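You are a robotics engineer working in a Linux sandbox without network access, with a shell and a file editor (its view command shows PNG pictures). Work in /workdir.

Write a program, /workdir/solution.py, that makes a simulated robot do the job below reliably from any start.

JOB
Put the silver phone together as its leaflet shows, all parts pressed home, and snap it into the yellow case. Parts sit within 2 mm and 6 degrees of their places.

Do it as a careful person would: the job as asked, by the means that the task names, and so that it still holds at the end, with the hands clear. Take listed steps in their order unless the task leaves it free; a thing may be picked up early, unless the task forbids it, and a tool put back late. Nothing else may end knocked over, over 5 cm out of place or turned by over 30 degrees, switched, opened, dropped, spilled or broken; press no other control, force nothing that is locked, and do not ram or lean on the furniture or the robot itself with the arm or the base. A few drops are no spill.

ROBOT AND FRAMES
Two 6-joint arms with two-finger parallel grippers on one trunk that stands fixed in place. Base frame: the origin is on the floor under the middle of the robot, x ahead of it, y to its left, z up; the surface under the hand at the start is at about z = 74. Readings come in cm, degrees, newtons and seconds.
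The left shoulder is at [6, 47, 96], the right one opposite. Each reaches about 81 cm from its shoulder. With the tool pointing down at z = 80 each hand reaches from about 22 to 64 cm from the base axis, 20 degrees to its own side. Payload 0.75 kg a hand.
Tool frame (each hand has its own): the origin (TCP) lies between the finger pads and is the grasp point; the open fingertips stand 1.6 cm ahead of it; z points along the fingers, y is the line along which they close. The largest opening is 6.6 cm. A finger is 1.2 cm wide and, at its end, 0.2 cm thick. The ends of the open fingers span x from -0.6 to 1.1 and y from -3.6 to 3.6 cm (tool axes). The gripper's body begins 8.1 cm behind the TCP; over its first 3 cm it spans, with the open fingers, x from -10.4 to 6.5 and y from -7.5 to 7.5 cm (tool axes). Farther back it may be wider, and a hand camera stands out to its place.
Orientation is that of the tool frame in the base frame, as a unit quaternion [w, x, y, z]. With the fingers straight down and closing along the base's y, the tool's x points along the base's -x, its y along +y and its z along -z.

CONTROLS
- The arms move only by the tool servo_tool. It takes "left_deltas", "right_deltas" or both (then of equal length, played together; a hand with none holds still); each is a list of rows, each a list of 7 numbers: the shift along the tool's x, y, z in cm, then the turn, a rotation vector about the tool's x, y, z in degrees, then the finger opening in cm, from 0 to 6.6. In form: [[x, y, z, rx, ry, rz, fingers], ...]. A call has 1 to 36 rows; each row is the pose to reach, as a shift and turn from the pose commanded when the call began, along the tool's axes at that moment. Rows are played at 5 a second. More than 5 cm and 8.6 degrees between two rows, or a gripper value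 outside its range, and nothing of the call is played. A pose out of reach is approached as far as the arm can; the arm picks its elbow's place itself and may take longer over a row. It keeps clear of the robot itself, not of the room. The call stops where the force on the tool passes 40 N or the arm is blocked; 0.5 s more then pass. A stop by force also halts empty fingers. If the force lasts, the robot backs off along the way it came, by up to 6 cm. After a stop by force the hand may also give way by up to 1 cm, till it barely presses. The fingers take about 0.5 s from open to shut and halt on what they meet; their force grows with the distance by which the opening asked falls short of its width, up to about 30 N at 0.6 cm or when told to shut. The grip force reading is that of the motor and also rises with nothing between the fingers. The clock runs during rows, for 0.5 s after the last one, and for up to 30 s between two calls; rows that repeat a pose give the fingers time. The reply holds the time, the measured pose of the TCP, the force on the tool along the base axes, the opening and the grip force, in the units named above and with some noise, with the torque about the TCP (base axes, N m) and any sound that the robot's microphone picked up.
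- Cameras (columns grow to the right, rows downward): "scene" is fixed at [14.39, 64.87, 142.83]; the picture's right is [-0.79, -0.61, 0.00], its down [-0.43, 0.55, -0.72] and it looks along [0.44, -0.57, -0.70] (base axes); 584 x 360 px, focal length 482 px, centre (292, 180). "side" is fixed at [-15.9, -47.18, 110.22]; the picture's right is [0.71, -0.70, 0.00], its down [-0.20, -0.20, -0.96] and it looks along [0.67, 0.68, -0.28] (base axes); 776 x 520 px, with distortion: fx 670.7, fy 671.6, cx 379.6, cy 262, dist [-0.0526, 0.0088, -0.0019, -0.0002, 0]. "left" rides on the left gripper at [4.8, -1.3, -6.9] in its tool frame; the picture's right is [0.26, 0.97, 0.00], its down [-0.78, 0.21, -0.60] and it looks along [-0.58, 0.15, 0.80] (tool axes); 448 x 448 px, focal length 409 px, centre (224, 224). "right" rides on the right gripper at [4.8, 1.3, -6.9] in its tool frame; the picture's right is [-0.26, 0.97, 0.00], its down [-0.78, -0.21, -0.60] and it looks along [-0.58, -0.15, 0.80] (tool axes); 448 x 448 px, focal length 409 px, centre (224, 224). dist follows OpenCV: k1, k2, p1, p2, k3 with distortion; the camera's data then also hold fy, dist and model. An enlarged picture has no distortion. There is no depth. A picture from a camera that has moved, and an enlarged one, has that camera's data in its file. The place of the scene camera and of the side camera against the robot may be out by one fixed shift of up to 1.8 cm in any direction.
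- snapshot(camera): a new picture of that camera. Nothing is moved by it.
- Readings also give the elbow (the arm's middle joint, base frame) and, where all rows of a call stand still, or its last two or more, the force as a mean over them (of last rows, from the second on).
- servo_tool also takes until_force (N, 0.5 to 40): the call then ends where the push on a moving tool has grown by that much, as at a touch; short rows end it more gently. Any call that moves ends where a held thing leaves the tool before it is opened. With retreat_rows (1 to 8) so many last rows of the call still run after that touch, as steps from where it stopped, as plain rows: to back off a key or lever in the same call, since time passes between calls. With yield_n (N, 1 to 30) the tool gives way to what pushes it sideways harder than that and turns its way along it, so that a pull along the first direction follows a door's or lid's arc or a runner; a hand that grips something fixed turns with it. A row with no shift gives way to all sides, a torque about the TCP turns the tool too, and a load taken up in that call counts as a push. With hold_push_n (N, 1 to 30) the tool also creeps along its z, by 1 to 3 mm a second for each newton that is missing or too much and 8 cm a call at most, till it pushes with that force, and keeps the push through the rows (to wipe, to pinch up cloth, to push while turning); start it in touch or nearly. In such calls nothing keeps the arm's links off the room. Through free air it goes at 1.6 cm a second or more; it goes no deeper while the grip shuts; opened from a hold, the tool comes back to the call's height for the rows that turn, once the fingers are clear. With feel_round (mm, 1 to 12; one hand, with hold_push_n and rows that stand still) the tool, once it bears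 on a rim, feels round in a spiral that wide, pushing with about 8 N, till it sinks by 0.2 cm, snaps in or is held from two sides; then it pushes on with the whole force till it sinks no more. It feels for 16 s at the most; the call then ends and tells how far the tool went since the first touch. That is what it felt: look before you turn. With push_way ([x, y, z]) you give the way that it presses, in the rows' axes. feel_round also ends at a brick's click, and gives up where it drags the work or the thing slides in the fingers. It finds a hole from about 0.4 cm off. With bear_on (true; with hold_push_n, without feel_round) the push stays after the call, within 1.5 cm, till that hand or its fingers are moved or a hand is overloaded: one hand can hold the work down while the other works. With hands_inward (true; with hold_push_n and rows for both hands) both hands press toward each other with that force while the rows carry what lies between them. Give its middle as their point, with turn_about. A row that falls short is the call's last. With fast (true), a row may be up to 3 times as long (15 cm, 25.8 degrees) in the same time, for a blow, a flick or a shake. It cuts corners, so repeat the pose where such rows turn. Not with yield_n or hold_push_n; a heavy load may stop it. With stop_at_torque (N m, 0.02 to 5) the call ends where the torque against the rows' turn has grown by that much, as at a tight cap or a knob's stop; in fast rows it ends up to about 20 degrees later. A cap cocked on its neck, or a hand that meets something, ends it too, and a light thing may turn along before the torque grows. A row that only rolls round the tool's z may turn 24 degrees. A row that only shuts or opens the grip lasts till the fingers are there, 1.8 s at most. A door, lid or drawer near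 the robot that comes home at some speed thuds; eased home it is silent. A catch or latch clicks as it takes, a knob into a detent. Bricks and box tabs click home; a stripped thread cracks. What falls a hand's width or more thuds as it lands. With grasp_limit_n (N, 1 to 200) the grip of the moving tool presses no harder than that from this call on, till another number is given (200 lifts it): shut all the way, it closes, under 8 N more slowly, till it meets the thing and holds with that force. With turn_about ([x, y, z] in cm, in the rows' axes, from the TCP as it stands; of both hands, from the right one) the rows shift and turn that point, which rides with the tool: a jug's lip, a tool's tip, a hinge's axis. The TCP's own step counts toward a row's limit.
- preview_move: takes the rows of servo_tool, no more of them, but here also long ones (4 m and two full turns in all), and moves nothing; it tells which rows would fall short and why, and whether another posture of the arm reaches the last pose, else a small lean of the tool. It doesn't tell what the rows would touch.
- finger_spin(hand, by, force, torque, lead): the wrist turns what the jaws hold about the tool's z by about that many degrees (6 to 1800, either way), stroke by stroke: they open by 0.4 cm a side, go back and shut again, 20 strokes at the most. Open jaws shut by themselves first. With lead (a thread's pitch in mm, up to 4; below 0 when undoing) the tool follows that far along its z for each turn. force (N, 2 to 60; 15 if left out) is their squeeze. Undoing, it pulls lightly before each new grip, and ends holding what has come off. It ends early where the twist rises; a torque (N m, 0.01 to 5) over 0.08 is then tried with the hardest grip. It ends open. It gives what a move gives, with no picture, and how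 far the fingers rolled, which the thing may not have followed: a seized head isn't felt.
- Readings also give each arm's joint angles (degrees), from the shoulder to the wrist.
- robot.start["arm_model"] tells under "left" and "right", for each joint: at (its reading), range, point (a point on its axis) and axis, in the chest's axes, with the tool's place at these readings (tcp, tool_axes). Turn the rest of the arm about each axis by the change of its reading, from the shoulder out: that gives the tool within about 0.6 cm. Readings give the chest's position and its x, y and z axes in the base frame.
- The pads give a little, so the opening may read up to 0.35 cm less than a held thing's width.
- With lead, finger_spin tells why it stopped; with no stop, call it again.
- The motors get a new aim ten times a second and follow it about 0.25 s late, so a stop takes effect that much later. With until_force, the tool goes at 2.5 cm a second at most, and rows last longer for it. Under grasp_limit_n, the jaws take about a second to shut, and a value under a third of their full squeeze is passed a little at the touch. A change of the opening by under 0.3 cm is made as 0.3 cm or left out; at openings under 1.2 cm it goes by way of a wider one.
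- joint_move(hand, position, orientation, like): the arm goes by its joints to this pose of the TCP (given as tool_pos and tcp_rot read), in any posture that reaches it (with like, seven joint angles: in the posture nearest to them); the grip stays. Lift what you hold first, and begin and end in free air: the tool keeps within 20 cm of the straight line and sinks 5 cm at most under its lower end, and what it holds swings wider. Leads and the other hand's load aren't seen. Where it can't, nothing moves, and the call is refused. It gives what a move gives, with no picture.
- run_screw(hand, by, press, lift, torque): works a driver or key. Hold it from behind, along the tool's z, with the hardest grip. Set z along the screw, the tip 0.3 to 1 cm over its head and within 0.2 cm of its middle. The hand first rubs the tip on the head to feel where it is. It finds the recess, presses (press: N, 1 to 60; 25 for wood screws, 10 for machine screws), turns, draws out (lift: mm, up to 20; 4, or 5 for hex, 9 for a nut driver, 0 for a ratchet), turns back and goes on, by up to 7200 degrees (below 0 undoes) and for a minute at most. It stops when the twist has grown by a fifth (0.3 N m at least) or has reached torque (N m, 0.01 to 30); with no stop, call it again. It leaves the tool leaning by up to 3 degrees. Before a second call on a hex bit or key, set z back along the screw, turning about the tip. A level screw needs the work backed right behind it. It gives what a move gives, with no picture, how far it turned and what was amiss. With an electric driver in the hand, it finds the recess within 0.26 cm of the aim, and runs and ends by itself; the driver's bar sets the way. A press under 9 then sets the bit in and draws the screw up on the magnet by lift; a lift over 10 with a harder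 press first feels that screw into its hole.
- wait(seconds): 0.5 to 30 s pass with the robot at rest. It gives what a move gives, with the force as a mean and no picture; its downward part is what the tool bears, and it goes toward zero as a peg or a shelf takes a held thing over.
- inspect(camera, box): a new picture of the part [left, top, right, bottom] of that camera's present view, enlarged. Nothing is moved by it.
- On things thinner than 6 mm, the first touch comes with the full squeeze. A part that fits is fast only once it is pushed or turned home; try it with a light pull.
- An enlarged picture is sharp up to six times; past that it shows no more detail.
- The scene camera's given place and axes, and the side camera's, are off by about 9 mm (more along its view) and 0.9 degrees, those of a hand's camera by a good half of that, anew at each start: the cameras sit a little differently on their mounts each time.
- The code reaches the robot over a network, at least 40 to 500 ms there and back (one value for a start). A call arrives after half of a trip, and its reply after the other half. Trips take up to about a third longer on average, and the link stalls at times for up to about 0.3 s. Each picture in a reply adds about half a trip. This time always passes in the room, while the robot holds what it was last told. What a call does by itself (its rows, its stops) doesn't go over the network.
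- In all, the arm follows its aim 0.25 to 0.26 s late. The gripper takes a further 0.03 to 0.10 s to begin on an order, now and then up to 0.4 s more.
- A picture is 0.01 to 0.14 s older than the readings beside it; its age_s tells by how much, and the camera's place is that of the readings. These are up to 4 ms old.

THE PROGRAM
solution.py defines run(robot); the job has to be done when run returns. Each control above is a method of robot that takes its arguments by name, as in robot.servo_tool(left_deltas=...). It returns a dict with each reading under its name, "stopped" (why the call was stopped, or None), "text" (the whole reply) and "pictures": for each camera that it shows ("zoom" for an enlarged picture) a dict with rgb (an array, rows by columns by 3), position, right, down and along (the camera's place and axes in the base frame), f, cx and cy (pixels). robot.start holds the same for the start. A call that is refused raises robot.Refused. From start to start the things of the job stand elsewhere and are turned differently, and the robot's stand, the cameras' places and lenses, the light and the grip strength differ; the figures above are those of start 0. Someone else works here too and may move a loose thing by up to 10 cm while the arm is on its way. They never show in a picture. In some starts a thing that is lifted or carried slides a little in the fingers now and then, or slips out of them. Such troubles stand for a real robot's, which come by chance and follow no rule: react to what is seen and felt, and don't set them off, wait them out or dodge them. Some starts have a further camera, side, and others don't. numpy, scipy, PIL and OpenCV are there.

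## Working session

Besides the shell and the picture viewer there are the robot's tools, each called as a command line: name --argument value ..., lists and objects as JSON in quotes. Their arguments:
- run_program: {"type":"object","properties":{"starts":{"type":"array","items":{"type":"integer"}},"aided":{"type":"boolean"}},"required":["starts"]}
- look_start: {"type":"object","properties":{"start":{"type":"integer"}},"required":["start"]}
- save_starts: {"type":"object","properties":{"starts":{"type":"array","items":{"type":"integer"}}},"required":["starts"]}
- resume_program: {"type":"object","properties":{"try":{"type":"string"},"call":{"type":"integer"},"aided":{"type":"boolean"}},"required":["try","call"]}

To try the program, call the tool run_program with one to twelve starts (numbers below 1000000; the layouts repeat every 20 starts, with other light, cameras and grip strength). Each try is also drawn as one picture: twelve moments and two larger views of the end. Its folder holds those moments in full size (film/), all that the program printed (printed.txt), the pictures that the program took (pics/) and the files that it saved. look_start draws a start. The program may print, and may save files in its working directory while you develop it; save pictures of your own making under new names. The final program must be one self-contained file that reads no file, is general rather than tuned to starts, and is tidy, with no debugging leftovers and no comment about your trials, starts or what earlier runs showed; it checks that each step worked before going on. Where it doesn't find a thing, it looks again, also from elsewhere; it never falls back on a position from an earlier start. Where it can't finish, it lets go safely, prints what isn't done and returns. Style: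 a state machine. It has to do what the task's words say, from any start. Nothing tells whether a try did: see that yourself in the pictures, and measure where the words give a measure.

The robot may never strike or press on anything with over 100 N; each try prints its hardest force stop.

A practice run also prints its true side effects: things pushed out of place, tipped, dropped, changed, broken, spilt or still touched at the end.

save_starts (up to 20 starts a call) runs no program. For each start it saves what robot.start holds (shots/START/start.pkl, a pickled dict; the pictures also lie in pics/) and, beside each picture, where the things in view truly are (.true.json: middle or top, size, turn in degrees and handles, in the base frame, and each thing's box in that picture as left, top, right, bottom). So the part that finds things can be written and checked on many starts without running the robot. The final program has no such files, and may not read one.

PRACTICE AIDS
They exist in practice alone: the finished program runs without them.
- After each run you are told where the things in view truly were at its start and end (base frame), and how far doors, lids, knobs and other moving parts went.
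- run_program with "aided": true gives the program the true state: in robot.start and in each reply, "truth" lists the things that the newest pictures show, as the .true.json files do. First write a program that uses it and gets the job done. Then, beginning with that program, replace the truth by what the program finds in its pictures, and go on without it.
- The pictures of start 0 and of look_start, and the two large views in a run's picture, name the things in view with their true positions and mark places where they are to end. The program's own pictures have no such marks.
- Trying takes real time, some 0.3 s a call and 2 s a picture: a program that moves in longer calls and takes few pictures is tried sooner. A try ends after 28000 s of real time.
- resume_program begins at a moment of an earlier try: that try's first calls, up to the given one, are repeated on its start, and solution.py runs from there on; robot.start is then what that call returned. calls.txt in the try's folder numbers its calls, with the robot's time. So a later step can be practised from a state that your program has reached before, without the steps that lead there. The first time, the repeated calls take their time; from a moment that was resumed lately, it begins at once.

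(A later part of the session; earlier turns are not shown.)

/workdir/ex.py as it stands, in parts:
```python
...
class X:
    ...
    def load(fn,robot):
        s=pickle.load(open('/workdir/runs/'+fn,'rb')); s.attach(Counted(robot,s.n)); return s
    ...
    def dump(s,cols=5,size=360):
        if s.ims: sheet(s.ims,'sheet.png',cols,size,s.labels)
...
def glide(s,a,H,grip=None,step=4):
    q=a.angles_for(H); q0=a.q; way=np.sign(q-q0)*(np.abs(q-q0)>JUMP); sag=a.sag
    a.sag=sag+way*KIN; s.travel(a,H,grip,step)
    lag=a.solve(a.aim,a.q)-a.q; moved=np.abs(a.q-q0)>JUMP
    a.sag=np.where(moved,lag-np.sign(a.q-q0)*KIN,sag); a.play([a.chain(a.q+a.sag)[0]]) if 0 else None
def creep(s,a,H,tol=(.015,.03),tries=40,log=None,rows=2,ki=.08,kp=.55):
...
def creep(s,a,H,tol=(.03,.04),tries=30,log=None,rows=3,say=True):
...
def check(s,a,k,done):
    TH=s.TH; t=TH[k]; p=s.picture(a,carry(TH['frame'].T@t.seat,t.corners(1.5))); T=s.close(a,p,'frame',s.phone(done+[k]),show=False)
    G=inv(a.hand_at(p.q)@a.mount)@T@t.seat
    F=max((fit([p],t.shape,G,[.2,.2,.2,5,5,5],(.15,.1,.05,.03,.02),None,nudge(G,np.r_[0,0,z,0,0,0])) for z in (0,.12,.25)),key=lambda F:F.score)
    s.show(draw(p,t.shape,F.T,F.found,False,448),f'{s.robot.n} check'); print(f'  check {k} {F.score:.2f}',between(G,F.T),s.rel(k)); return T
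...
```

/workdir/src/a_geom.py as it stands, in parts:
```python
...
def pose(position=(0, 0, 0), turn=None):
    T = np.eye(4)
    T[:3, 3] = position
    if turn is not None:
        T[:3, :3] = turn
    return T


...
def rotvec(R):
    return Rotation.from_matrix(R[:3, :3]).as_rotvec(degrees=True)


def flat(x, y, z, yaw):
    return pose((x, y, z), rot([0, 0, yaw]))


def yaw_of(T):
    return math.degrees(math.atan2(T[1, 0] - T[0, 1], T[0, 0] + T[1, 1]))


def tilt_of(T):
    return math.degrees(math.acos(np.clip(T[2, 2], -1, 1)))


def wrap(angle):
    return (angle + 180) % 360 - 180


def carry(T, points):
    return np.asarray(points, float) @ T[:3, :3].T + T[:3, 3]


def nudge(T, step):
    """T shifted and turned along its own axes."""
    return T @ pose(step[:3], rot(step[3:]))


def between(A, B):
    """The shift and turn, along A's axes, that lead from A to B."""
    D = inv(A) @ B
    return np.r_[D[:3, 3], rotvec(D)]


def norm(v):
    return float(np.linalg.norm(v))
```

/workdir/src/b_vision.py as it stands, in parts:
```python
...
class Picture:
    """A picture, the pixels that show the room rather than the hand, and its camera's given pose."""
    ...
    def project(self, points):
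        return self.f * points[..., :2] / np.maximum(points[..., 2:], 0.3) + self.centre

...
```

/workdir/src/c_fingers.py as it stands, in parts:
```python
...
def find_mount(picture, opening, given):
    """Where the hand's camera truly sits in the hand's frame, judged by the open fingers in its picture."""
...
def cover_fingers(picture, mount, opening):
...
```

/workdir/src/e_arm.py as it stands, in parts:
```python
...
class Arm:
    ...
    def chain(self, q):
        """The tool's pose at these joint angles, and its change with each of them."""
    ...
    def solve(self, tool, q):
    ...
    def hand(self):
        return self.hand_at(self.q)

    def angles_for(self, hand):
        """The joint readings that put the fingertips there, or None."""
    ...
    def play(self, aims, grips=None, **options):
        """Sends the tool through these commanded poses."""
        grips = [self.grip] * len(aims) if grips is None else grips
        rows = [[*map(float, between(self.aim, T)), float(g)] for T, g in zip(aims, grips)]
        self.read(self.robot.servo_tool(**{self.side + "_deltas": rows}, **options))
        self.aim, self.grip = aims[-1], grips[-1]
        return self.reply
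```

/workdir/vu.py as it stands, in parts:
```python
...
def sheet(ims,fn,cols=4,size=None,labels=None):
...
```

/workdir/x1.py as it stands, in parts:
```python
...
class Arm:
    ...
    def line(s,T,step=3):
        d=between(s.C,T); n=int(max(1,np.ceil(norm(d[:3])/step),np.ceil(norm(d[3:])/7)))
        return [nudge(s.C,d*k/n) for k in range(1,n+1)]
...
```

resume_program --try "014_start12" --call 74 --aided true

```text
start 12: the program ran to its end; ended at 118 s after 14 calls; force stops 0; side effects: none; picture: runs/019_start12/film.png
truly, at the start (base frame, cm): yellow phone case middle [44.7, 6.7, 74.4], turned -85.0 degrees; earpiece speaker middle [31.2, 35.9, 75.5], turned -21.0 degrees; square loudspeaker middle [32.3, -12.4, 75.5], turned -120.0 degrees; vibration motor middle [30.6, -17.6, 75.5], turned -28.0 degrees; silver phone frame middle [32.8, 7.4, 74.3], turned -91.0 degrees; green logic board middle [34.9, 23.3, 75.4], turned -111.0 degrees; steel shield lid middle [38.2, 27.9, 75.4], turned -97.0 degrees; camera module middle [39.6, 32.7, 75.5], turned -120.0 degrees; blue charging board middle [34.0, -7.1, 75.5], turned -100.0 degrees; slim red battery middle [24.4, 14.8, 74.2], turned -143.0 degrees; black touch screen middle [40.4, -15.0, 75.4], turned -111.0 degrees; square parts board middle [33.1, 29.3, 74.6], turned -111.0 degrees; square parts board middle [37.1, -13.9, 74.6], turned -108.0 degrees; smartphone leaflet middle [67.4, 17.1, 87.3], turned -74.0 degrees; green plug middle [42.2, 57.1, 74.5], turned -90.0 degrees; long parts board middle [49.3, -48.8, 74.6], turned -90.0 degrees
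truly, at the end (base frame, cm): yellow phone case middle [44.7, 6.7, 74.4], turned -85.0 degrees; earpiece speaker middle [31.2, 35.9, 75.5], turned -21.0 degrees; square loudspeaker middle [32.3, -12.4, 75.5], turned -120.0 degrees; vibration motor middle [30.6, -17.6, 75.5], turned -28.0 degrees; silver phone frame middle [32.8, 7.5, 74.3], turned -91.0 degrees; green logic board middle [32.9, 10.4, 74.5], turned -85.0 degrees; steel shield lid middle [38.2, 27.9, 75.4], turned -97.0 degrees; camera module middle [39.6, 32.7, 75.5], turned -120.0 degrees; blue charging board middle [34.0, -7.1, 75.5], turned -100.0 degrees; slim red battery middle [24.4, 14.8, 74.2], turned -143.0 degrees; black touch screen middle [40.4, -15.0, 75.4], turned -111.0 degrees; square parts board middle [33.1, 29.3, 74.6], turned -111.0 degrees; square parts board middle [37.1, -13.9, 74.6], turned -108.0 degrees; blue silicone pad middle [37.0, -48.8, 75.4], turned -88.0 degrees; open red phone middle [45.2, -48.8, 75.6], turned -93.0 degrees; long parts board middle [49.3, -48.8, 74.6], turned -90.0 degrees
  held logic score 0.85 seen 0.86 moved [ 0.   -0.   -0.   -0.09 -0.24  0.02] sd [0.   0.   0.01 0.14 0.24 0.04]
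  close frame score 0.92 seen 0.23 off [-0.01 -0.02 -0.01 -0.21 -0.05  0.01]
  part-vs-seat [0.02 0.05 0.43 0.35 0.32 0.24]
  creep 6 [-0.03  0.05  0.02] [-0.41  0.07 -0.16]
  held logic score 0.88 seen 0.85 moved [ 0.    0.    0.    0.13 -0.18 -0.05] sd [0.   0.   0.01 0.15 0.27 0.05]
  close frame score 0.95 seen 0.20 off [-0.01  0.   -0.   -0.06 -0.06 -0.04]
  part-vs-seat [-0.02 -0.02  0.39 -0.02  0.27  6.15]
truth logic off seat [-0.1   0.05  0.39] yaw 6 tilt 1 z [74.5, 74.8] frame [32.8, 7.4, 74.3] -91.0
  close frame score 0.78 seen 0.52 off [-0.03  0.02  0.04  0.04 -0.04  0.04]
  check logic 0.95 [-0.04  0.02  0.19  0.49  0.08  6.39] truth logic off seat [-0.    0.05  0.19] yaw 6 tilt 0 z [74.3, 74.6] frame [32.8, 7.5, 74.3] -91.0
```

resume_program --try "014_start12" --call 74 --aided true

```text
start 12: the program ran to its end; ended at 124 s after 18 calls; force stops 0; side effects: none; picture: runs/020_start12/film.png
truly, at the start (base frame, cm): yellow phone case middle [44.7, 6.7, 74.4], turned -85.0 degrees; earpiece speaker middle [31.2, 35.9, 75.5], turned -21.0 degrees; square loudspeaker middle [32.3, -12.4, 75.5], turned -120.0 degrees; vibration motor middle [30.6, -17.6, 75.5], turned -28.0 degrees; silver phone frame middle [32.8, 7.4, 74.3], turned -91.0 degrees; green logic board middle [34.9, 23.3, 75.4], turned -111.0 degrees; steel shield lid middle [38.2, 27.9, 75.4], turned -97.0 degrees; camera module middle [39.6, 32.7, 75.5], turned -120.0 degrees; blue charging board middle [34.0, -7.1, 75.5], turned -100.0 degrees; slim red battery middle [24.4, 14.8, 74.2], turned -143.0 degrees; black touch screen middle [40.4, -15.0, 75.4], turned -111.0 degrees; square parts board middle [33.1, 29.3, 74.6], turned -111.0 degrees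; square parts board middle [37.1, -13.9, 74.6], turned -108.0 degrees; smartphone leaflet middle [67.4, 17.1, 87.3], turned -74.0 degrees; green plug middle [42.2, 57.1, 74.5], turned -90.0 degrees; long parts board middle [49.3, -48.8, 74.6], turned -90.0 degrees
truly, at the end (base frame, cm): yellow phone case middle [44.7, 6.7, 74.4], turned -85.0 degrees; earpiece speaker middle [31.2, 35.9, 75.5], turned -21.0 degrees; square loudspeaker middle [32.3, -12.4, 75.5], turned -120.0 degrees; vibration motor middle [30.6, -17.6, 75.5], turned -28.0 degrees; silver phone frame middle [32.8, 7.4, 74.3], turned -91.0 degrees; green logic board middle [32.9, 10.6, 74.4], turned -91.0 degrees; steel shield lid middle [38.2, 27.9, 75.4], turned -97.0 degrees; camera module middle [39.6, 32.7, 75.5], turned -120.0 degrees; blue charging board middle [34.0, -7.1, 75.5], turned -100.0 degrees; slim red battery middle [24.4, 14.8, 74.2], turned -143.0 degrees; black touch screen middle [40.4, -15.0, 75.4], turned -111.0 degrees; square parts board middle [33.1, 29.3, 74.6], turned -111.0 degrees; square parts board middle [37.1, -13.9, 74.6], turned -108.0 degrees; blue silicone pad middle [37.0, -48.8, 75.4], turned -88.0 degrees; open red phone middle [45.2, -48.8, 75.6], turned -93.0 degrees; long parts board middle [49.3, -48.8, 74.6], turned -90.0 degrees
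  held logic score 0.85 seen 0.86 moved [ 0.   -0.   -0.   -0.09 -0.24  0.02] sd [0.   0.   0.01 0.14 0.24 0.04]
  close frame score 0.92 seen 0.23 off [-0.01 -0.02 -0.01 -0.21 -0.05  0.01]
  part-vs-seat [0.02 0.05 0.43 0.35 0.32 0.24]
  creep 11 [-0.01  0.03  0.01] [-0.66 -0.22 -0.9 ]
  held logic score 0.90 seen 0.86 moved [-0.    0.01 -0.01  0.51  0.24 -0.11] sd [0.   0.   0.01 0.14 0.26 0.04]
  close frame score 0.91 seen 0.24 off [-0.    0.01  0.04 -0.15 -0.08 -0.03]
  part-vs-seat [-0.24  0.01  0.38  0.72  1.03  0.72]
truth logic off seat [-0.3   0.04  0.39] yaw 0 tilt 1 z [74.5, 74.8] frame [32.8, 7.4, 74.3] -91.0
  close frame score 0.80 seen 0.53 off [-0.04 -0.    0.01 -0.   -0.07  0.  ]
  check logic 0.33 [-0.01 -0.04  0.25 -0.23  2.29  0.2 ] truth logic off seat [-0.3   0.04  0.09] yaw 0 tilt 4 z [74.2, 74.7] frame [32.8, 7.4, 74.3] -91.0
```

```bash
cd /workdir
python - <<'E'
import json
d=json.load(open('/workdir/shots/12/pics/000_scene.true.json'))
for t in (d if isinstance(d,list) else d['things']):
    print({k:v for k,v in t.items() if k not in('box','centre','corners')})
E
cat > solution.py <<'E'
import sys; sys.path.insert(0,'/workdir')
from ex import *
def run(robot):
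    x=X.load('014_start12/ck_dropped.pkl',robot)
    try:
        a=x.arms['left']; TH=x.TH; k='logic'
        S=TH['frame'].T@TH[k].seat; G=S@flat(0,0,.29,90)@DOWN; at=lambda z:pose((0,0,z))@G
        a.grip=0; a.play([a.aim]*2); x.glide(a,at(.6)); x.creep(a,at(.4),(.1,.15))
        def say(tag):
            r=a.reply; F=np.array(r.get('left_mean force',r['left_wrist_force'])); J=a.chain(a.q)[1]
            tau=np.degrees(J[:3].T@F)+J[3:].T@np.array(r['left_torque'])*100
            print(tag,a.hand[:3,3]-G[:3,3],F,'dq',a.solve(a.aim,a.q)-a.q-a.sag,'tau',tau.round())
        say('start'); K=np.array([200,185,120,100,107,50.])
        q0=a.angles_for(at(0)); J=a.chain(q0)[1]; unit=np.degrees(J[:3].T@[0,0,-1])/K
        for F in (2,6,12,18,24,28,12,0,-3):
            q=q0+a.sag+unit*F; qa=a.solve(a.aim,a.q)
            a.play([a.chain(qa+(q-qa)*t)[0] for t in (.33,.66,1,1,1,1)]); say(F)
        x.glide(a,at(3)); say('up'); a.grip=5; a.play([a.aim]*2)
        x.check(a,k,[])
    finally: x.dump(4,448)
E
```

```text
{'name': 'yellow phone case', 'size': [13.3, 6.4, 0.9], 'yaw': -85.0, 'tilt': 0, 'foot_top_z': [74.0, 74.9]}
{'name': 'earpiece speaker', 'size': [1.4, 2.1, 0.4], 'yaw': -21.0, 'tilt': 0, 'foot_top_z': [75.3, 75.7]}
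{'name': 'square loudspeaker', 'size': [1.6, 1.6, 0.4], 'yaw': -120.0, 'tilt': 0, 'foot_top_z': [75.3, 75.7]}
{'name': 'vibration motor', 'size': [1.6, 1.2, 0.4], 'yaw': -28.0, 'tilt': 0, 'foot_top_z': [75.3, 75.7]}
{'name': 'silver phone frame', 'size': [12.8, 5.9, 0.6], 'yaw': -91.0, 'tilt': 0, 'foot_top_z': [74.0, 74.6]}
{'name': 'green logic board', 'size': [2.2, 5.0, 0.3], 'yaw': -111.0, 'tilt': 0, 'foot_top_z': [75.3, 75.6]}
{'name': 'steel shield lid', 'size': [1.9, 1.7, 0.1], 'yaw': -97.0, 'tilt': 0, 'foot_top_z': [75.3, 75.4]}
{'name': 'camera module', 'size': [1.7, 2.2, 0.4], 'yaw': -120.0, 'tilt': 0, 'foot_top_z': [75.3, 75.7]}
{'name': 'blue charging board', 'size': [1.6, 1.5, 0.4], 'yaw': -100.0, 'tilt': 0, 'foot_top_z': [75.3, 75.7]}
{'name': 'slim red battery', 'size': [5.7, 5.0, 0.4], 'yaw': -143.0, 'tilt': 0, 'foot_top_z': [74.0, 74.4]}
{'name': 'black touch screen', 'size': [12.7, 5.8, 0.3], 'yaw': -111.0, 'tilt': 0, 'foot_top_z': [75.3, 75.6]}
{'name': 'square parts board', 'size': [17.0, 17.0, 1.3], 'yaw': -111.0, 'tilt': 0, 'foot_top_z': [74.0, 75.3]}
{'name': 'square parts board', 'size': [17.0, 17.0, 1.3], 'yaw': -108.0, 'tilt': 0, 'foot_top_z': [74.0, 75.3]}
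{'name': 'smartphone leaflet', 'size': [42.0, 19.3, 26.5], 'yaw': -74.0, 'tilt': 0, 'foot_top_z': [74.0, 100.5]}
{'name': 'green plug', 'size': [1.0, 1.0, 4.7], 'yaw': -90.0, 'tilt': 90, 'foot_top_z': [74.0, 74.9]}
{'name': 'long parts board', 'size': [17.0, 33.0, 1.3], 'yaw': -90.0, 'tilt': 0, 'foot_top_z': [74.0, 75.3]}
```

resume_program --try "014_start12" --call 82 --aided true

```text
start 12: the program ran to its end; ended at 175 s after 41 calls; force stops 1, the hardest at 41 N; side effects: none; picture: runs/021_start12/film.png
truly, at the start (base frame, cm): yellow phone case middle [44.7, 6.7, 74.4], turned -85.0 degrees; earpiece speaker middle [31.2, 35.9, 75.5], turned -21.0 degrees; square loudspeaker middle [32.3, -12.4, 75.5], turned -120.0 degrees; vibration motor middle [30.6, -17.6, 75.5], turned -28.0 degrees; silver phone frame middle [32.8, 7.4, 74.3], turned -91.0 degrees; green logic board middle [34.9, 23.3, 75.4], turned -111.0 degrees; steel shield lid middle [38.2, 27.9, 75.4], turned -97.0 degrees; camera module middle [39.6, 32.7, 75.5], turned -120.0 degrees; blue charging board middle [34.0, -7.1, 75.5], turned -100.0 degrees; slim red battery middle [24.4, 14.8, 74.2], turned -143.0 degrees; black touch screen middle [40.4, -15.0, 75.4], turned -111.0 degrees; square parts board middle [33.1, 29.3, 74.6], turned -111.0 degrees; square parts board middle [37.1, -13.9, 74.6], turned -108.0 degrees; smartphone leaflet middle [67.4, 17.1, 87.3], turned -74.0 degrees; green plug middle [42.2, 57.1, 74.5], turned -90.0 degrees; long parts board middle [49.3, -48.8, 74.6], turned -90.0 degrees
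truly, at the end (base frame, cm): yellow phone case middle [44.7, 6.7, 74.4], turned -85.0 degrees; earpiece speaker middle [31.2, 35.9, 75.5], turned -21.0 degrees; square loudspeaker middle [32.3, -12.4, 75.5], turned -120.0 degrees; vibration motor middle [30.6, -17.6, 75.5], turned -28.0 degrees; silver phone frame middle [32.8, 7.6, 74.3], turned -91.0 degrees; green logic board middle [32.9, 10.5, 74.3], turned -92.0 degrees; steel shield lid middle [38.2, 27.9, 75.4], turned -97.0 degrees; camera module middle [39.6, 32.7, 75.5], turned -120.0 degrees; blue charging board middle [34.0, -7.1, 75.5], turned -100.0 degrees; slim red battery middle [24.4, 14.8, 74.2], turned -143.0 degrees; black touch screen middle [40.4, -15.0, 75.4], turned -111.0 degrees; square parts board middle [33.1, 29.3, 74.6], turned -111.0 degrees; square parts board middle [37.1, -13.9, 74.6], turned -108.0 degrees; blue silicone pad middle [37.0, -48.8, 75.4], turned -88.0 degrees; open red phone middle [45.2, -48.8, 75.6], turned -93.0 degrees; smartphone leaflet middle [67.4, 17.1, 87.3], turned -74.0 degrees
  creep 26 [ 0.04 -0.08  0.14] [-0.26  0.28  0.18]
start [ 0.04 -0.08  0.54] [-2.   2.4 -0.3] dq [ 0.   -0.    0.    0.19 -0.21  0.08] tau [ 16.  60. 117.  -3.  48.  -4.]
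2 [-0.1   0.07  0.04] [ 1.55 -2.38  4.6 ] dq [-0.    0.64  0.2  -0.14 -0.04  0.27] tau [   6. -245. -198.    1.  -39.   -1.]
  [113] heard: snap
6 [-0.11  0.08 -0.06] [ 4.34 -6.77 15.18] dq [-0.06  1.59  0.86  0.01  0.26  0.11] tau [  15. -837. -653.   10. -154.    1.]
12 [-0.18  0.1  -0.11] [  7.94 -11.93  25.96] dq [-0.12  3.12  1.89  0.02  0.49 -0.07] tau [   19. -1492. -1189.     7.  -325.    -3.]
  [115] stopped: stopped in row 4 (left hand): the force on the tool passed its limit at 41 N (the readings are from after the stop); the commanded pose is now the measured one
18 [-0.13  0.16 -0.06] [ 0.5 -0.4  1.1] dq [-0.02  4.72  3.01  0.01  0.53  0.03] tau [ -7. -41. -29.  -7.   8.  -1.]
24 [-0.17  0.13 -0.09] [ 4.44 -5.58 13.86] dq [-0.09  6.19  4.2   0.02  0.65 -0.16] tau [ -20. -774. -602.   -1. -152.    0.]
28 [-0.22  0.14 -0.12] [ 6.99 -9.55 22.27] dq [-0.05  7.21  4.87 -0.22  0.83  0.05] tau [   -8. -1273. -1005.    -5.  -273.    -3.]
12 [ 0.15 -0.18  0.27] [-0.69  1.91 -3.12] dq [-0.01  3.39  2.32  0.09  0.52 -0.24] tau [-26. 200. 169.  -6.  60.   1.]
0 [ 1.74 -2.52  3.56] [-0.41  1.64 -4.57] dq [-0.13  3.14  2.44  0.2   0.61 -0.2 ] tau [-33. 230. 165.  -5.  26.   3.]
-3 [ 2.07 -2.97  4.39] [ 0.06  0.88 -4.26] dq [-0.13  3.12  2.3   0.2   0.63 -0.42] tau [-27. 222. 145.  -9.  29.  -1.]
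up [ 1.78 -2.65  6.72] [ 5.2 -7.5 -3.2] dq [-0.08 -0.7   2.7  -0.14  0.1  -0.15] tau [   3.   19. -255.    1. -188.   -1.]
  close frame score 0.99 seen 0.41 off [-0.14 -0.05  0.05  0.08  0.05  0.27]
  check logic 0.95 [-0.02  0.01 -0.05  1.   -0.12 -0.66] truth logic off seat [-0.    0.05 -0.01] yaw -1 tilt 0 z [74.1, 74.4] frame [32.8, 7.6, 74.3] -91.0
```

```bash
cd /workdir
python - <<'E'
import pickle,numpy as np
from vu import sheet
d=pickle.load(open('runs/006_start5/out.pkl','rb'))
ks=[k for k in d if isinstance(k,tuple) and ('shield' in k[0] or 'charg' in k[0] or 'logic' in k[0])]
print(ks); v=d[ks[0]]; print(type(v), v.keys() if isinstance(v,dict) else len(v))
E
```

```text
[('green logic board', 0), ('green logic board', 1), ('green logic board', 2), ('green logic board', 3), ('steel shield lid', 0), ('steel shield lid', 1), ('steel shield lid', 2), ('steel shield lid', 3), ('blue charging board', 0), ('blue charging board', 1), ('blue charging board', 2), ('blue charging board', 3)]
<class 'dict'> dict_keys(['position', 'right', 'down', 'along', 'f', 'cx', 'cy', 'age_s', 'rgb', 'tp', 'tR', 'grip', 'side'])
```

```bash
cd /workdir && python - <<'E'
import pickle,numpy as np,cv2
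from vu import sheet
d=pickle.load(open('runs/006_start5/out.pkl','rb'))
ims=[]
for n in ('steel shield lid','blue charging board'):
  for k in range(4):
    im=np.asarray(d[n,k]['rgb']); print(im.shape); h=im.shape[0]; ims.append(im[h//5:-h//5,h//5:-h//5] )
sheet(ims,'v/s.png',4,300)
E
```

```text
(896, 896, 3)
(896, 896, 3)
(896, 896, 3)
(896, 896, 3)
(896, 896, 3)
(896, 896, 3)
(896, 896, 3)
(896, 896, 3)
```

View /workdir/v/s.png

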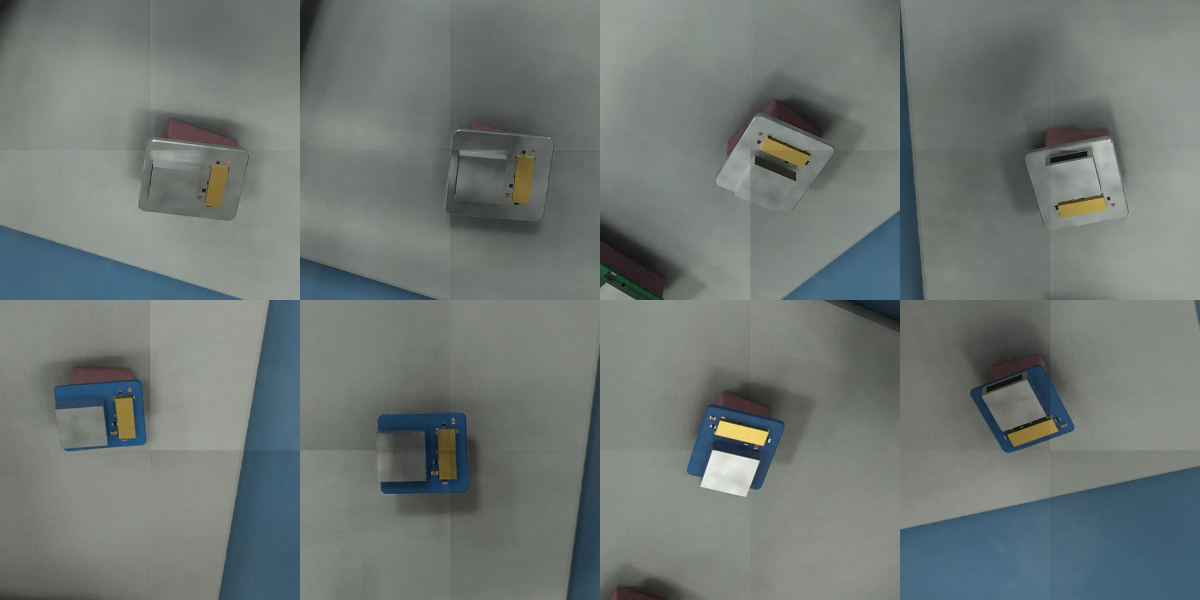

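```bash
cd /workdir && grep -rhoi "[^\"]*short[^\"]*" runs/*/printed.txt runs/*/calls.txt | cut -c1-260 | sort | uniq -c | sort -rn | head -5; head -5 runs/021_start12/calls.txt | cut -c1-200; python - <<'E'
import pickle
d=pickle.load(open('shots/12/start.pkl','rb'))
m=d['arm_model']['left']
for k in m: print(k,m[k])
print([k for k in d])
E
```

```text
1 2.4 s servo_tool
2 4.4 s servo_tool
3 5.3 s servo_tool
4 5.6 s snapshot
5 9.3 s servo_tool
at [40.15, 7.73, 0.0, 97.9, 0.08, 75.03, 40.11]
range [[-175.0, 175.0], [-104.0, 70.0], [0.0, 0.0], [2.0, 178.0], [-175.0, 175.0], [-105.0, 126.0], [-175.0, 175.0]]
point [[6.0, 47.0, -4.8], [6.0, 47.0, 0.0], [6.0, 47.0, 0.0], [13.59, 40.59, 28.93], [28.31, 28.17, 23.54], [35.68, 21.96, 20.85], [35.57, 22.03, 10.37]]
axis [[0.0, 0.0, -1.0], [0.6448, 0.7643, 0.0], [0.0, 0.0, 0.0], [0.6448, 0.7643, 0.0], [-0.7361, 0.621, 0.2693], [0.6445, 0.7646, -0.0014], [0.0096, -0.0063, 0.9999]]
slides [False, False, False, False, False, False, False]
tcp [35.49, 22.09, 0.87]
tool_axes [[-1.0, -0.0004, 0.0088], [-0.0004, 1.0, 0.0063], [-0.0089, 0.0063, -0.9999]]
['stopped', 'text', 'clock', 'left_tool_pos', 'left_tcp_rot', 'left_wrist_force', 'left_torque', 'left_grip_width', 'left_gripper_force', 'left_joint angles', 'left_elbow', 'right_tool_pos', 'right_tcp_rot', 'right_wrist_force', 'right_torque', 'right_grip_width', 'right_gripper_force', 'right_joint angles', 'right_elbow', 'chest position', 'chest axes', 'pictures', 'arm_model']
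```

```bash
cd /workdir && mkdir -p old && cp -r src old/src2 && mv t*.py x0.py x1.py pm.py ba.py cen.py pv*.pkl views12.pkl old/ && cp ex.py old/ && cat > src/e_arm.py <<'E'


# ---------------------------------------------------------------- an arm

JOINTS = [0, 1, 3, 4, 5, 6]     # waist, shoulder, elbow, forearm roll, wrist pitch and roll among the readings
DOWN = pose(turn=np.diag([-1.0, 1, -1]))
OPEN = 6.6
STIFFNESS = np.array([430, 430, 520, 700, 700, 700])    # N cm for each degree that a joint is short of its aim
DRAG = np.array([0.1, 0.7, 0.2, 0.1, 0.1, 0.1])         # degrees by which friction holds a moving joint back
JERK = np.array([0.2, 0.45, 0.35, 0.6, 0.6, 0.45])      # the smallest step that a joint makes once it breaks loose
CREEP_LEAD = np.array([0.1, 0.5, 0.2, 0, 0, 0.15])      # led by no more than this, a joint creeps without breaking loose
CREEP_TIME = np.array([7, 22, 7, 10, 10, 10])           # seconds in which it then covers that lead


class Trouble(Exception):
    """A step can't go on as planned."""


class Arm:
    """One arm. 'hand' is where the fingertips truly are: the readings, mended by what the camera has shown."""

    def __init__(self, robot, side):
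        self.robot, self.side = robot, side
        start, model = robot.start, robot.start["arm_model"][side]
        chest = pose(start["chest position"], np.array(start["chest axes"]).T)
        axes = np.array(model["axis"])[JOINTS] @ chest[:3, :3].T
        self.axes = axes / np.linalg.norm(axes, axis=1, keepdims=True)
        self.pivots = carry(chest, np.array(model["point"])[JOINTS])
        self.shoulder = self.pivots[1]
        self.home, self.limits = np.array(model["at"])[JOINTS], np.array(model["range"])[JOINTS]
        self.home_tool = self.tool_of(start)
        self.errors = np.zeros(15)      # of the joints' zeros, of the fingertips' place on the wrist and of the shoulder's place
        self.sag = np.zeros(6)          # how far the joints' aims lead them when they bear no friction
        self.q = self.home
        self.read(start)
        self.aim, self.grip = self.tool, OPEN
        picture = Picture(start["pictures"][side])
        self.given_mount = inv(self.tool) @ picture.given
        self.lens = picture
        self.mount = inv(find_mount(picture, self.opening, inv(TIP) @ self.given_mount).T)

    # Readings and geometry.

    def tool_of(self, reply):
        w, x, y, z = reply[self.side + "_tcp_rot"]
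        return pose(reply[self.side + "_tool_pos"], Rotation.from_quat([x, y, z, w]).as_matrix())

    def read(self, reply):
        self.tool, self.clock = self.tool_of(reply), reply["clock"]
        self.q = self.solve(self.tool, np.array(reply[self.side + "_joint angles"])[JOINTS])
        self.opening = reply[self.side + "_grip_width"]
        self.force = np.array(reply[self.side + "_wrist_force"])

    def chain(self, q):
        """The tool's pose at these joint angles, and its change with each of them."""
        T, axes, pivots = np.eye(4), [], []
        for axis, pivot, angle in zip(self.axes, self.pivots, q - self.home):
            axes.append(T[:3, :3] @ axis)
            pivots.append(carry(T, pivot))
            R = rot(axis * angle)
            T = T @ pose(pivot - R @ pivot, R)
        T = T @ self.home_tool
        return T, np.c_[np.radians(np.cross(axes, T[:3, 3] - pivots)), axes].T

    def solve(self, tool, q):
        for _ in range(25):
            T, J = self.chain(q)
            miss = np.r_[tool[:3, 3] - T[:3, 3], rotvec(tool @ inv(T))]
            if norm(miss) < 1e-4:
                break
            step = np.linalg.solve(J.T @ J + 1e-6 * np.eye(6), J.T @ miss)
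            q = q + step * min(1, 20 / np.abs(step).max())
        return q

    def hand_at(self, q, errors=None):
        errors = self.errors if errors is None else errors
        return pose(errors[12:]) @ nudge(self.chain(q + errors[:6])[0] @ TIP, errors[6:12])

    @property
    def hand(self):
        return self.hand_at(self.q)

    def levers(self, point):
        """How far this point, riding on the hand, moves for a degree of each joint."""
        tool, J = self.chain(self.q + self.errors[:6])
        return J[:3] + np.radians(np.cross(J[3:].T, point - self.errors[12:] - tool[:3, 3])).T

    def stretch(self, hand):
        """How far the wrist is from the shoulder with the fingertips there."""
        return norm(carry(hand, (0, 0, -21.6)) - self.shoulder)

    def bearing(self, point):
        return math.degrees(math.atan2(point[1] - self.shoulder[1], point[0] - self.shoulder[0]))

    def angles_for(self, hand, spare=0.0):
        """The joint readings that put the fingertips there with so many degrees to spare, or None."""
        if self.stretch(hand) > 62:
            return None
        tool = pose(-self.errors[12:]) @ hand @ inv(nudge(TIP, self.errors[6:12]))
        q = np.array([self.home[0], 25, 85, 0, 70, self.home[5]])
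        q[0] += wrap(self.bearing(carry(hand, (0, 0, -21.6))) - self.bearing(self.chain(q)[0][:3, 3])) * self.axes[0, 2]
        T, J = self.chain(q)
        q[5] += yaw_of(tool @ inv(T)) * np.sign(J[5, 5])
        q = self.solve(tool, q)
        if norm(between(self.chain(q)[0], tool)) > 0.01:
            return None
        q = wrap(q - self.errors[:6])
        room = np.minimum(q - self.limits[:, 0], self.limits[:, 1] - q).min()
        return q if room > 2 + spare / 2 and min(q[2], q[4]) > 18 + spare else None

    # Moves.

    def play(self, aims, grip=None, **options):
        """Sends the tool through these commanded poses. Gives the sounds that were heard."""
        self.grip = self.grip if grip is None else float(np.clip(grip, 0, OPEN))
        path, heard = [self.aim], []
        for aim in aims:
            last, step = path[-1], between(path[-1], aim)
            count = max(1, math.ceil(norm(step[:3]) / 4.7), math.ceil(norm(step[3:]) / 8.2))
            path += [nudge(last, step * k / count) for k in range(1, count + 1)]
        for first in range(1, len(path), 20):
            part = path[first:first + 20]
            rows = [[*map(float, between(self.aim, T)), self.grip] for T in part]
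            reply = self.robot.servo_tool(**{self.side + "_deltas": rows}, **options)
            self.read(reply)
            self.aim = part[-1]
            heard += [line for line in reply["text"].splitlines() if line.startswith("heard")]
            if reply["stopped"]:
                self.aim = self.tool
                raise Trouble(reply["stopped"])
        return " ".join(heard)

    def command(self, q):
        return self.chain(q + self.sag)[0]

    def glide(self, hand, grip=None, stride=4.0):
        """Takes the fingertips there along a straight line, leading each joint by its friction."""
        goal = self.angles_for(hand)
        if goal is None:
            raise Trouble("the " + self.side + " arm can't reach that far")
        start, (A, B) = self.q, (self.tool, self.chain(goal)[0])
        count = max(1, math.ceil(norm(B[:3, 3] - A[:3, 3]) / stride), math.ceil(np.abs(goal - start).max() / 7))
        path = [start]
        for t in np.arange(1, count + 1) / count:
            q = start + t * (goal - start)
            straight = self.solve(pose(A[:3, 3] + t * (B[:3, 3] - A[:3, 3]), self.chain(q)[0][:3, :3]), q)
            path.append(straight if np.abs(straight - q).max() < 30 and straight[2] > 15 else q)
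        ways = np.sign(np.diff(path, axis=0)) * (np.ptp(path, axis=0) > JERK)
        self.play([self.command(q + way * DRAG) for q, way in zip(path[1:], ways)], grip)
        moved = np.abs(self.q - start) > JERK
        self.sag = np.where(moved, self.solve(self.aim, self.q) - self.q - ways[-1] * DRAG, self.sag)

    def creep(self, hand, across, upward, point=(0, 0, 0), turn=1.0, tries=30):
        """Eases a point of the hand to its place in this pose, to within so many cm and degrees. Tells if it got there."""
        rest = self.q + self.sag
        for _ in range(tries):
            q, clock, here = self.q, self.clock, carry(self.hand, point)
            miss, twist = carry(hand, point) - here, between(self.hand, hand)[5]
            there = norm(miss[:2]) < across and abs(miss[2]) < upward and abs(twist) < turn
            if there:
                break
            levers = self.levers(here)
            roll = -twist * (abs(twist) > turn / 2)
            wanted = np.r_[np.linalg.solve(levers[:, :3], miss - levers[:, 5] * roll), 0, 0, roll]
            lead = np.clip((1 + CREEP_TIME / 3) * wanted, -CREEP_LEAD, CREEP_LEAD)
            self.play([self.chain(np.where(CREEP_LEAD > 0, q + self.sag + lead, rest))[0]] * 3)
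            felt = (self.q - q) * (CREEP_TIME / (self.clock - clock) + 0.5)
            self.sag = self.sag + 0.25 * np.clip(lead - felt, -CREEP_LEAD, CREEP_LEAD)
        self.relax()
        return there

    def relax(self, grip=None):
        """Takes the load off the joints, so that they stay where they are."""
        self.play([self.command(self.q)], grip)

    def jaws(self, grip, **options):
        self.play([self.aim] * 2, grip, **options)

    def bear_down(self, hand, force):
        """Presses straight down at this pose, and eases off again. Gives the sounds that were heard."""
        q = self.angles_for(hand)
        lead = np.degrees(self.levers(hand[:3, 3]).T @ (0, 0, -force)) / STIFFNESS
        drag = np.sign(lead) * DRAG * (np.abs(lead) > JERK)
        ramp = [self.command(q + drag + share * lead) for share in (0, 0.2, 0.4, 0.6, 0.8, 1, 1, 1)]
        heard = self.play(ramp)
        self.borne = self.force
        return heard + self.play([self.command(q + share * lead) for share in (0.6, 0.3, 0)])

    # Pictures.

    def look(self, points=None):
        """A picture of the hand's camera, enlarged round these points (base frame) if any are given."""
        if points is None:
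            picture = Picture(self.robot.snapshot(camera=self.side)["pictures"][self.side])
        else:
            size = len(self.lens.rgb)
            pixels = self.lens.project(carry(inv(self.hand @ self.mount), points)).clip(0, size)
            half = int(np.clip(np.ptp(pixels, axis=0).max() / 2 + 12, size / 12 + 1, size / 2))
            u, v = np.clip((pixels.min(0) + pixels.max(0)) / 2, half, size - half).astype(int).tolist()
            reply = self.robot.inspect(camera=self.side, box=[u - half, v - half, u + half, v + half])
            picture = Picture(reply["pictures"]["zoom"])
        return self.adopt(picture)

    def adopt(self, picture):
        picture.arm, picture.q = self, self.solve(picture.given @ inv(self.given_mount), self.q)
        cover_fingers(picture, self.mount, self.opening)
        return picture

    def viewpoint(self, point, distance, swing=0.0):
        """A pose of the hand from which its camera looks at this point, as nearly from above as the arm allows."""
        for lean in (14, 7, 0, -10, -20, -30):
            hand = flat(0, 0, 0, self.bearing(point) + swing) @ pose(turn=rot([0, lean, 0])) @ DOWN
            hand[:3, 3] = point - carry(hand @ self.mount, (0, 0, distance))
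            if self.angles_for(hand, 10) is not None:
                return hand
        return None
E
cat > solution.py <<'E'
import sys; sys.path.insert(0,'/workdir')
from dev import *
def run(robot):
    A=[Arm(robot,s) for s in ('left','right')]; out=[]
    park=lambda a:a.glide(flat(26,np.sign(a.shoulder[1])*34,100,0)@DOWN)
    park(A[1])
    for a in A:
        s=np.sign(a.shoulder[1])
        for x,y in [(33,6),(50,6),(50,28),(33,28)]:
            H=a.viewpoint(np.array([x,s*y,TABLE]),40); a.glide(H); a.relax(); p=a.look()
            print(a.side,H[:3,3].round(1),round(tilt_of(H@DOWN)),(a.hand[:3,3]-H[:3,3]).round(2),a.sag.round(2))
        if a is A[0]: park(a)
    a=A[1]
    r=robot.servo_tool(right_deltas=[[-4.5*k,0,0,0,0,0,6.6] for k in range(1,12)]); print(r['stopped'],'|',r['text'][:400]) if 0 else None
E
sed -i '$d' solution.py; cat >> solution.py <<'E'
    a.glide(flat(45,-20,100,30)@DOWN)
    r=robot.servo_tool(right_deltas=[[-3*k,0,-1.5*k,0,0,0,6.6] for k in range(1,7)]); print(r['stopped'],'|',r['text'][:300])
E
python -c "
from dev import *
d=pickle.load(open('shots/12/start.pkl','rb'))
class R: start=d
for s in ('left','right'):
  a=Arm(R,s); sg=np.sign(a.shoulder[1])
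  for x,y in [(33,6),(50,6),(50,28),(33,28)]:
    H=a.viewpoint(np.array([x,sg*y,TABLE]),40); print(H[:3,3].round(1),round(tilt_of(H@DOWN)),a.angles_for(H).round(), (H@a.mount)[:3,2].round(2))
  H=flat(26,sg*34,100,0)@DOWN; print(a.angles_for(H)); print(between(a.chain(a.q)[0],a.chain(a.q+[0,0,0,0,0,1])[0]))
"
```

```text
[ 22.3  13.6 100.8] 14 [ 63.  14.  80.   2. 100.   6.] [ 0.33 -0.22 -0.92]
[ 37.8  10.8 100.8] 14 [ 48.  43.  32.   2. 119.   6.] [ 0.37 -0.14 -0.92]
[ 36.9  28.5 100.8] 14 [30. 11. 84.  2. 99.  7.] [ 0.4  -0.   -0.92]
[ 20.3  31.1 100.8] 14 [ 45. -16. 116.   3.  95.  10.] [ 0.39 -0.09 -0.92]
[ 32.42051572 -21.59985761 120.26578268   0.13094946  81.36605086
  32.38155705]
[-2.20570318e-04  1.18764837e-04  5.54382879e-07 -1.59934165e-03
  1.69759068e-03 -9.99997280e-01]
[ 22.5 -12.8 101.7] 14 [ 63.  15.  77.   2. 102.   7.] [ 0.33  0.21 -0.92]
[ 35.7 -12.4 100.1] 7 [49. 26. 61.  1. 99.  6.] [ 0.45  0.2  -0.87]
[ 37.4 -27.9 101.7] 14 [ 30.  13.  80.   2. 101.   7.] [ 0.39 -0.   -0.92]
[ 20.7 -30.5 101.7] 14 [ 46. -15. 113.   3.  96.  10.] [ 0.38  0.08 -0.92]
[ 3.25902279e+01 -2.15173399e+01  1.20187086e+02  1.08900852e-02
  8.13521677e+01  3.24771471e+01]
[ 2.85977713e-04  1.42014500e-04 -1.01130581e-07  4.02492931e-04
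 -9.83944784e-05  9.99999914e-01]
```

```bash
cd /workdir && python - <<'E'
s=open('src/e_arm.py').read()
s=s.replace("roll = -twist * (abs(twist) > turn / 2)","roll = twist * (abs(twist) > turn / 2) * (self.chain(q)[1][3:, 5] @ hand[:3, 2])")
open('src/e_arm.py','w').write(s)
s=open('solution.py').read()
s=s.replace("            print(a.side,H[:3,3].round(1),round(tilt_of(H@DOWN)),(a.hand[:3,3]-H[:3,3]).round(2),a.sag.round(2))\n","            out.append((a.hand[:3,3]-H[:3,3]).round(2).tolist())\n")
s=s.replace("print(r['stopped'],'|',r['text'][:300])","print(r['stopped'],'|',r['text'][:100]); open('o.txt','w').write(str(out)+r['text'])")
open('solution.py','w').write(s)
E
```

```text
(no output)
```

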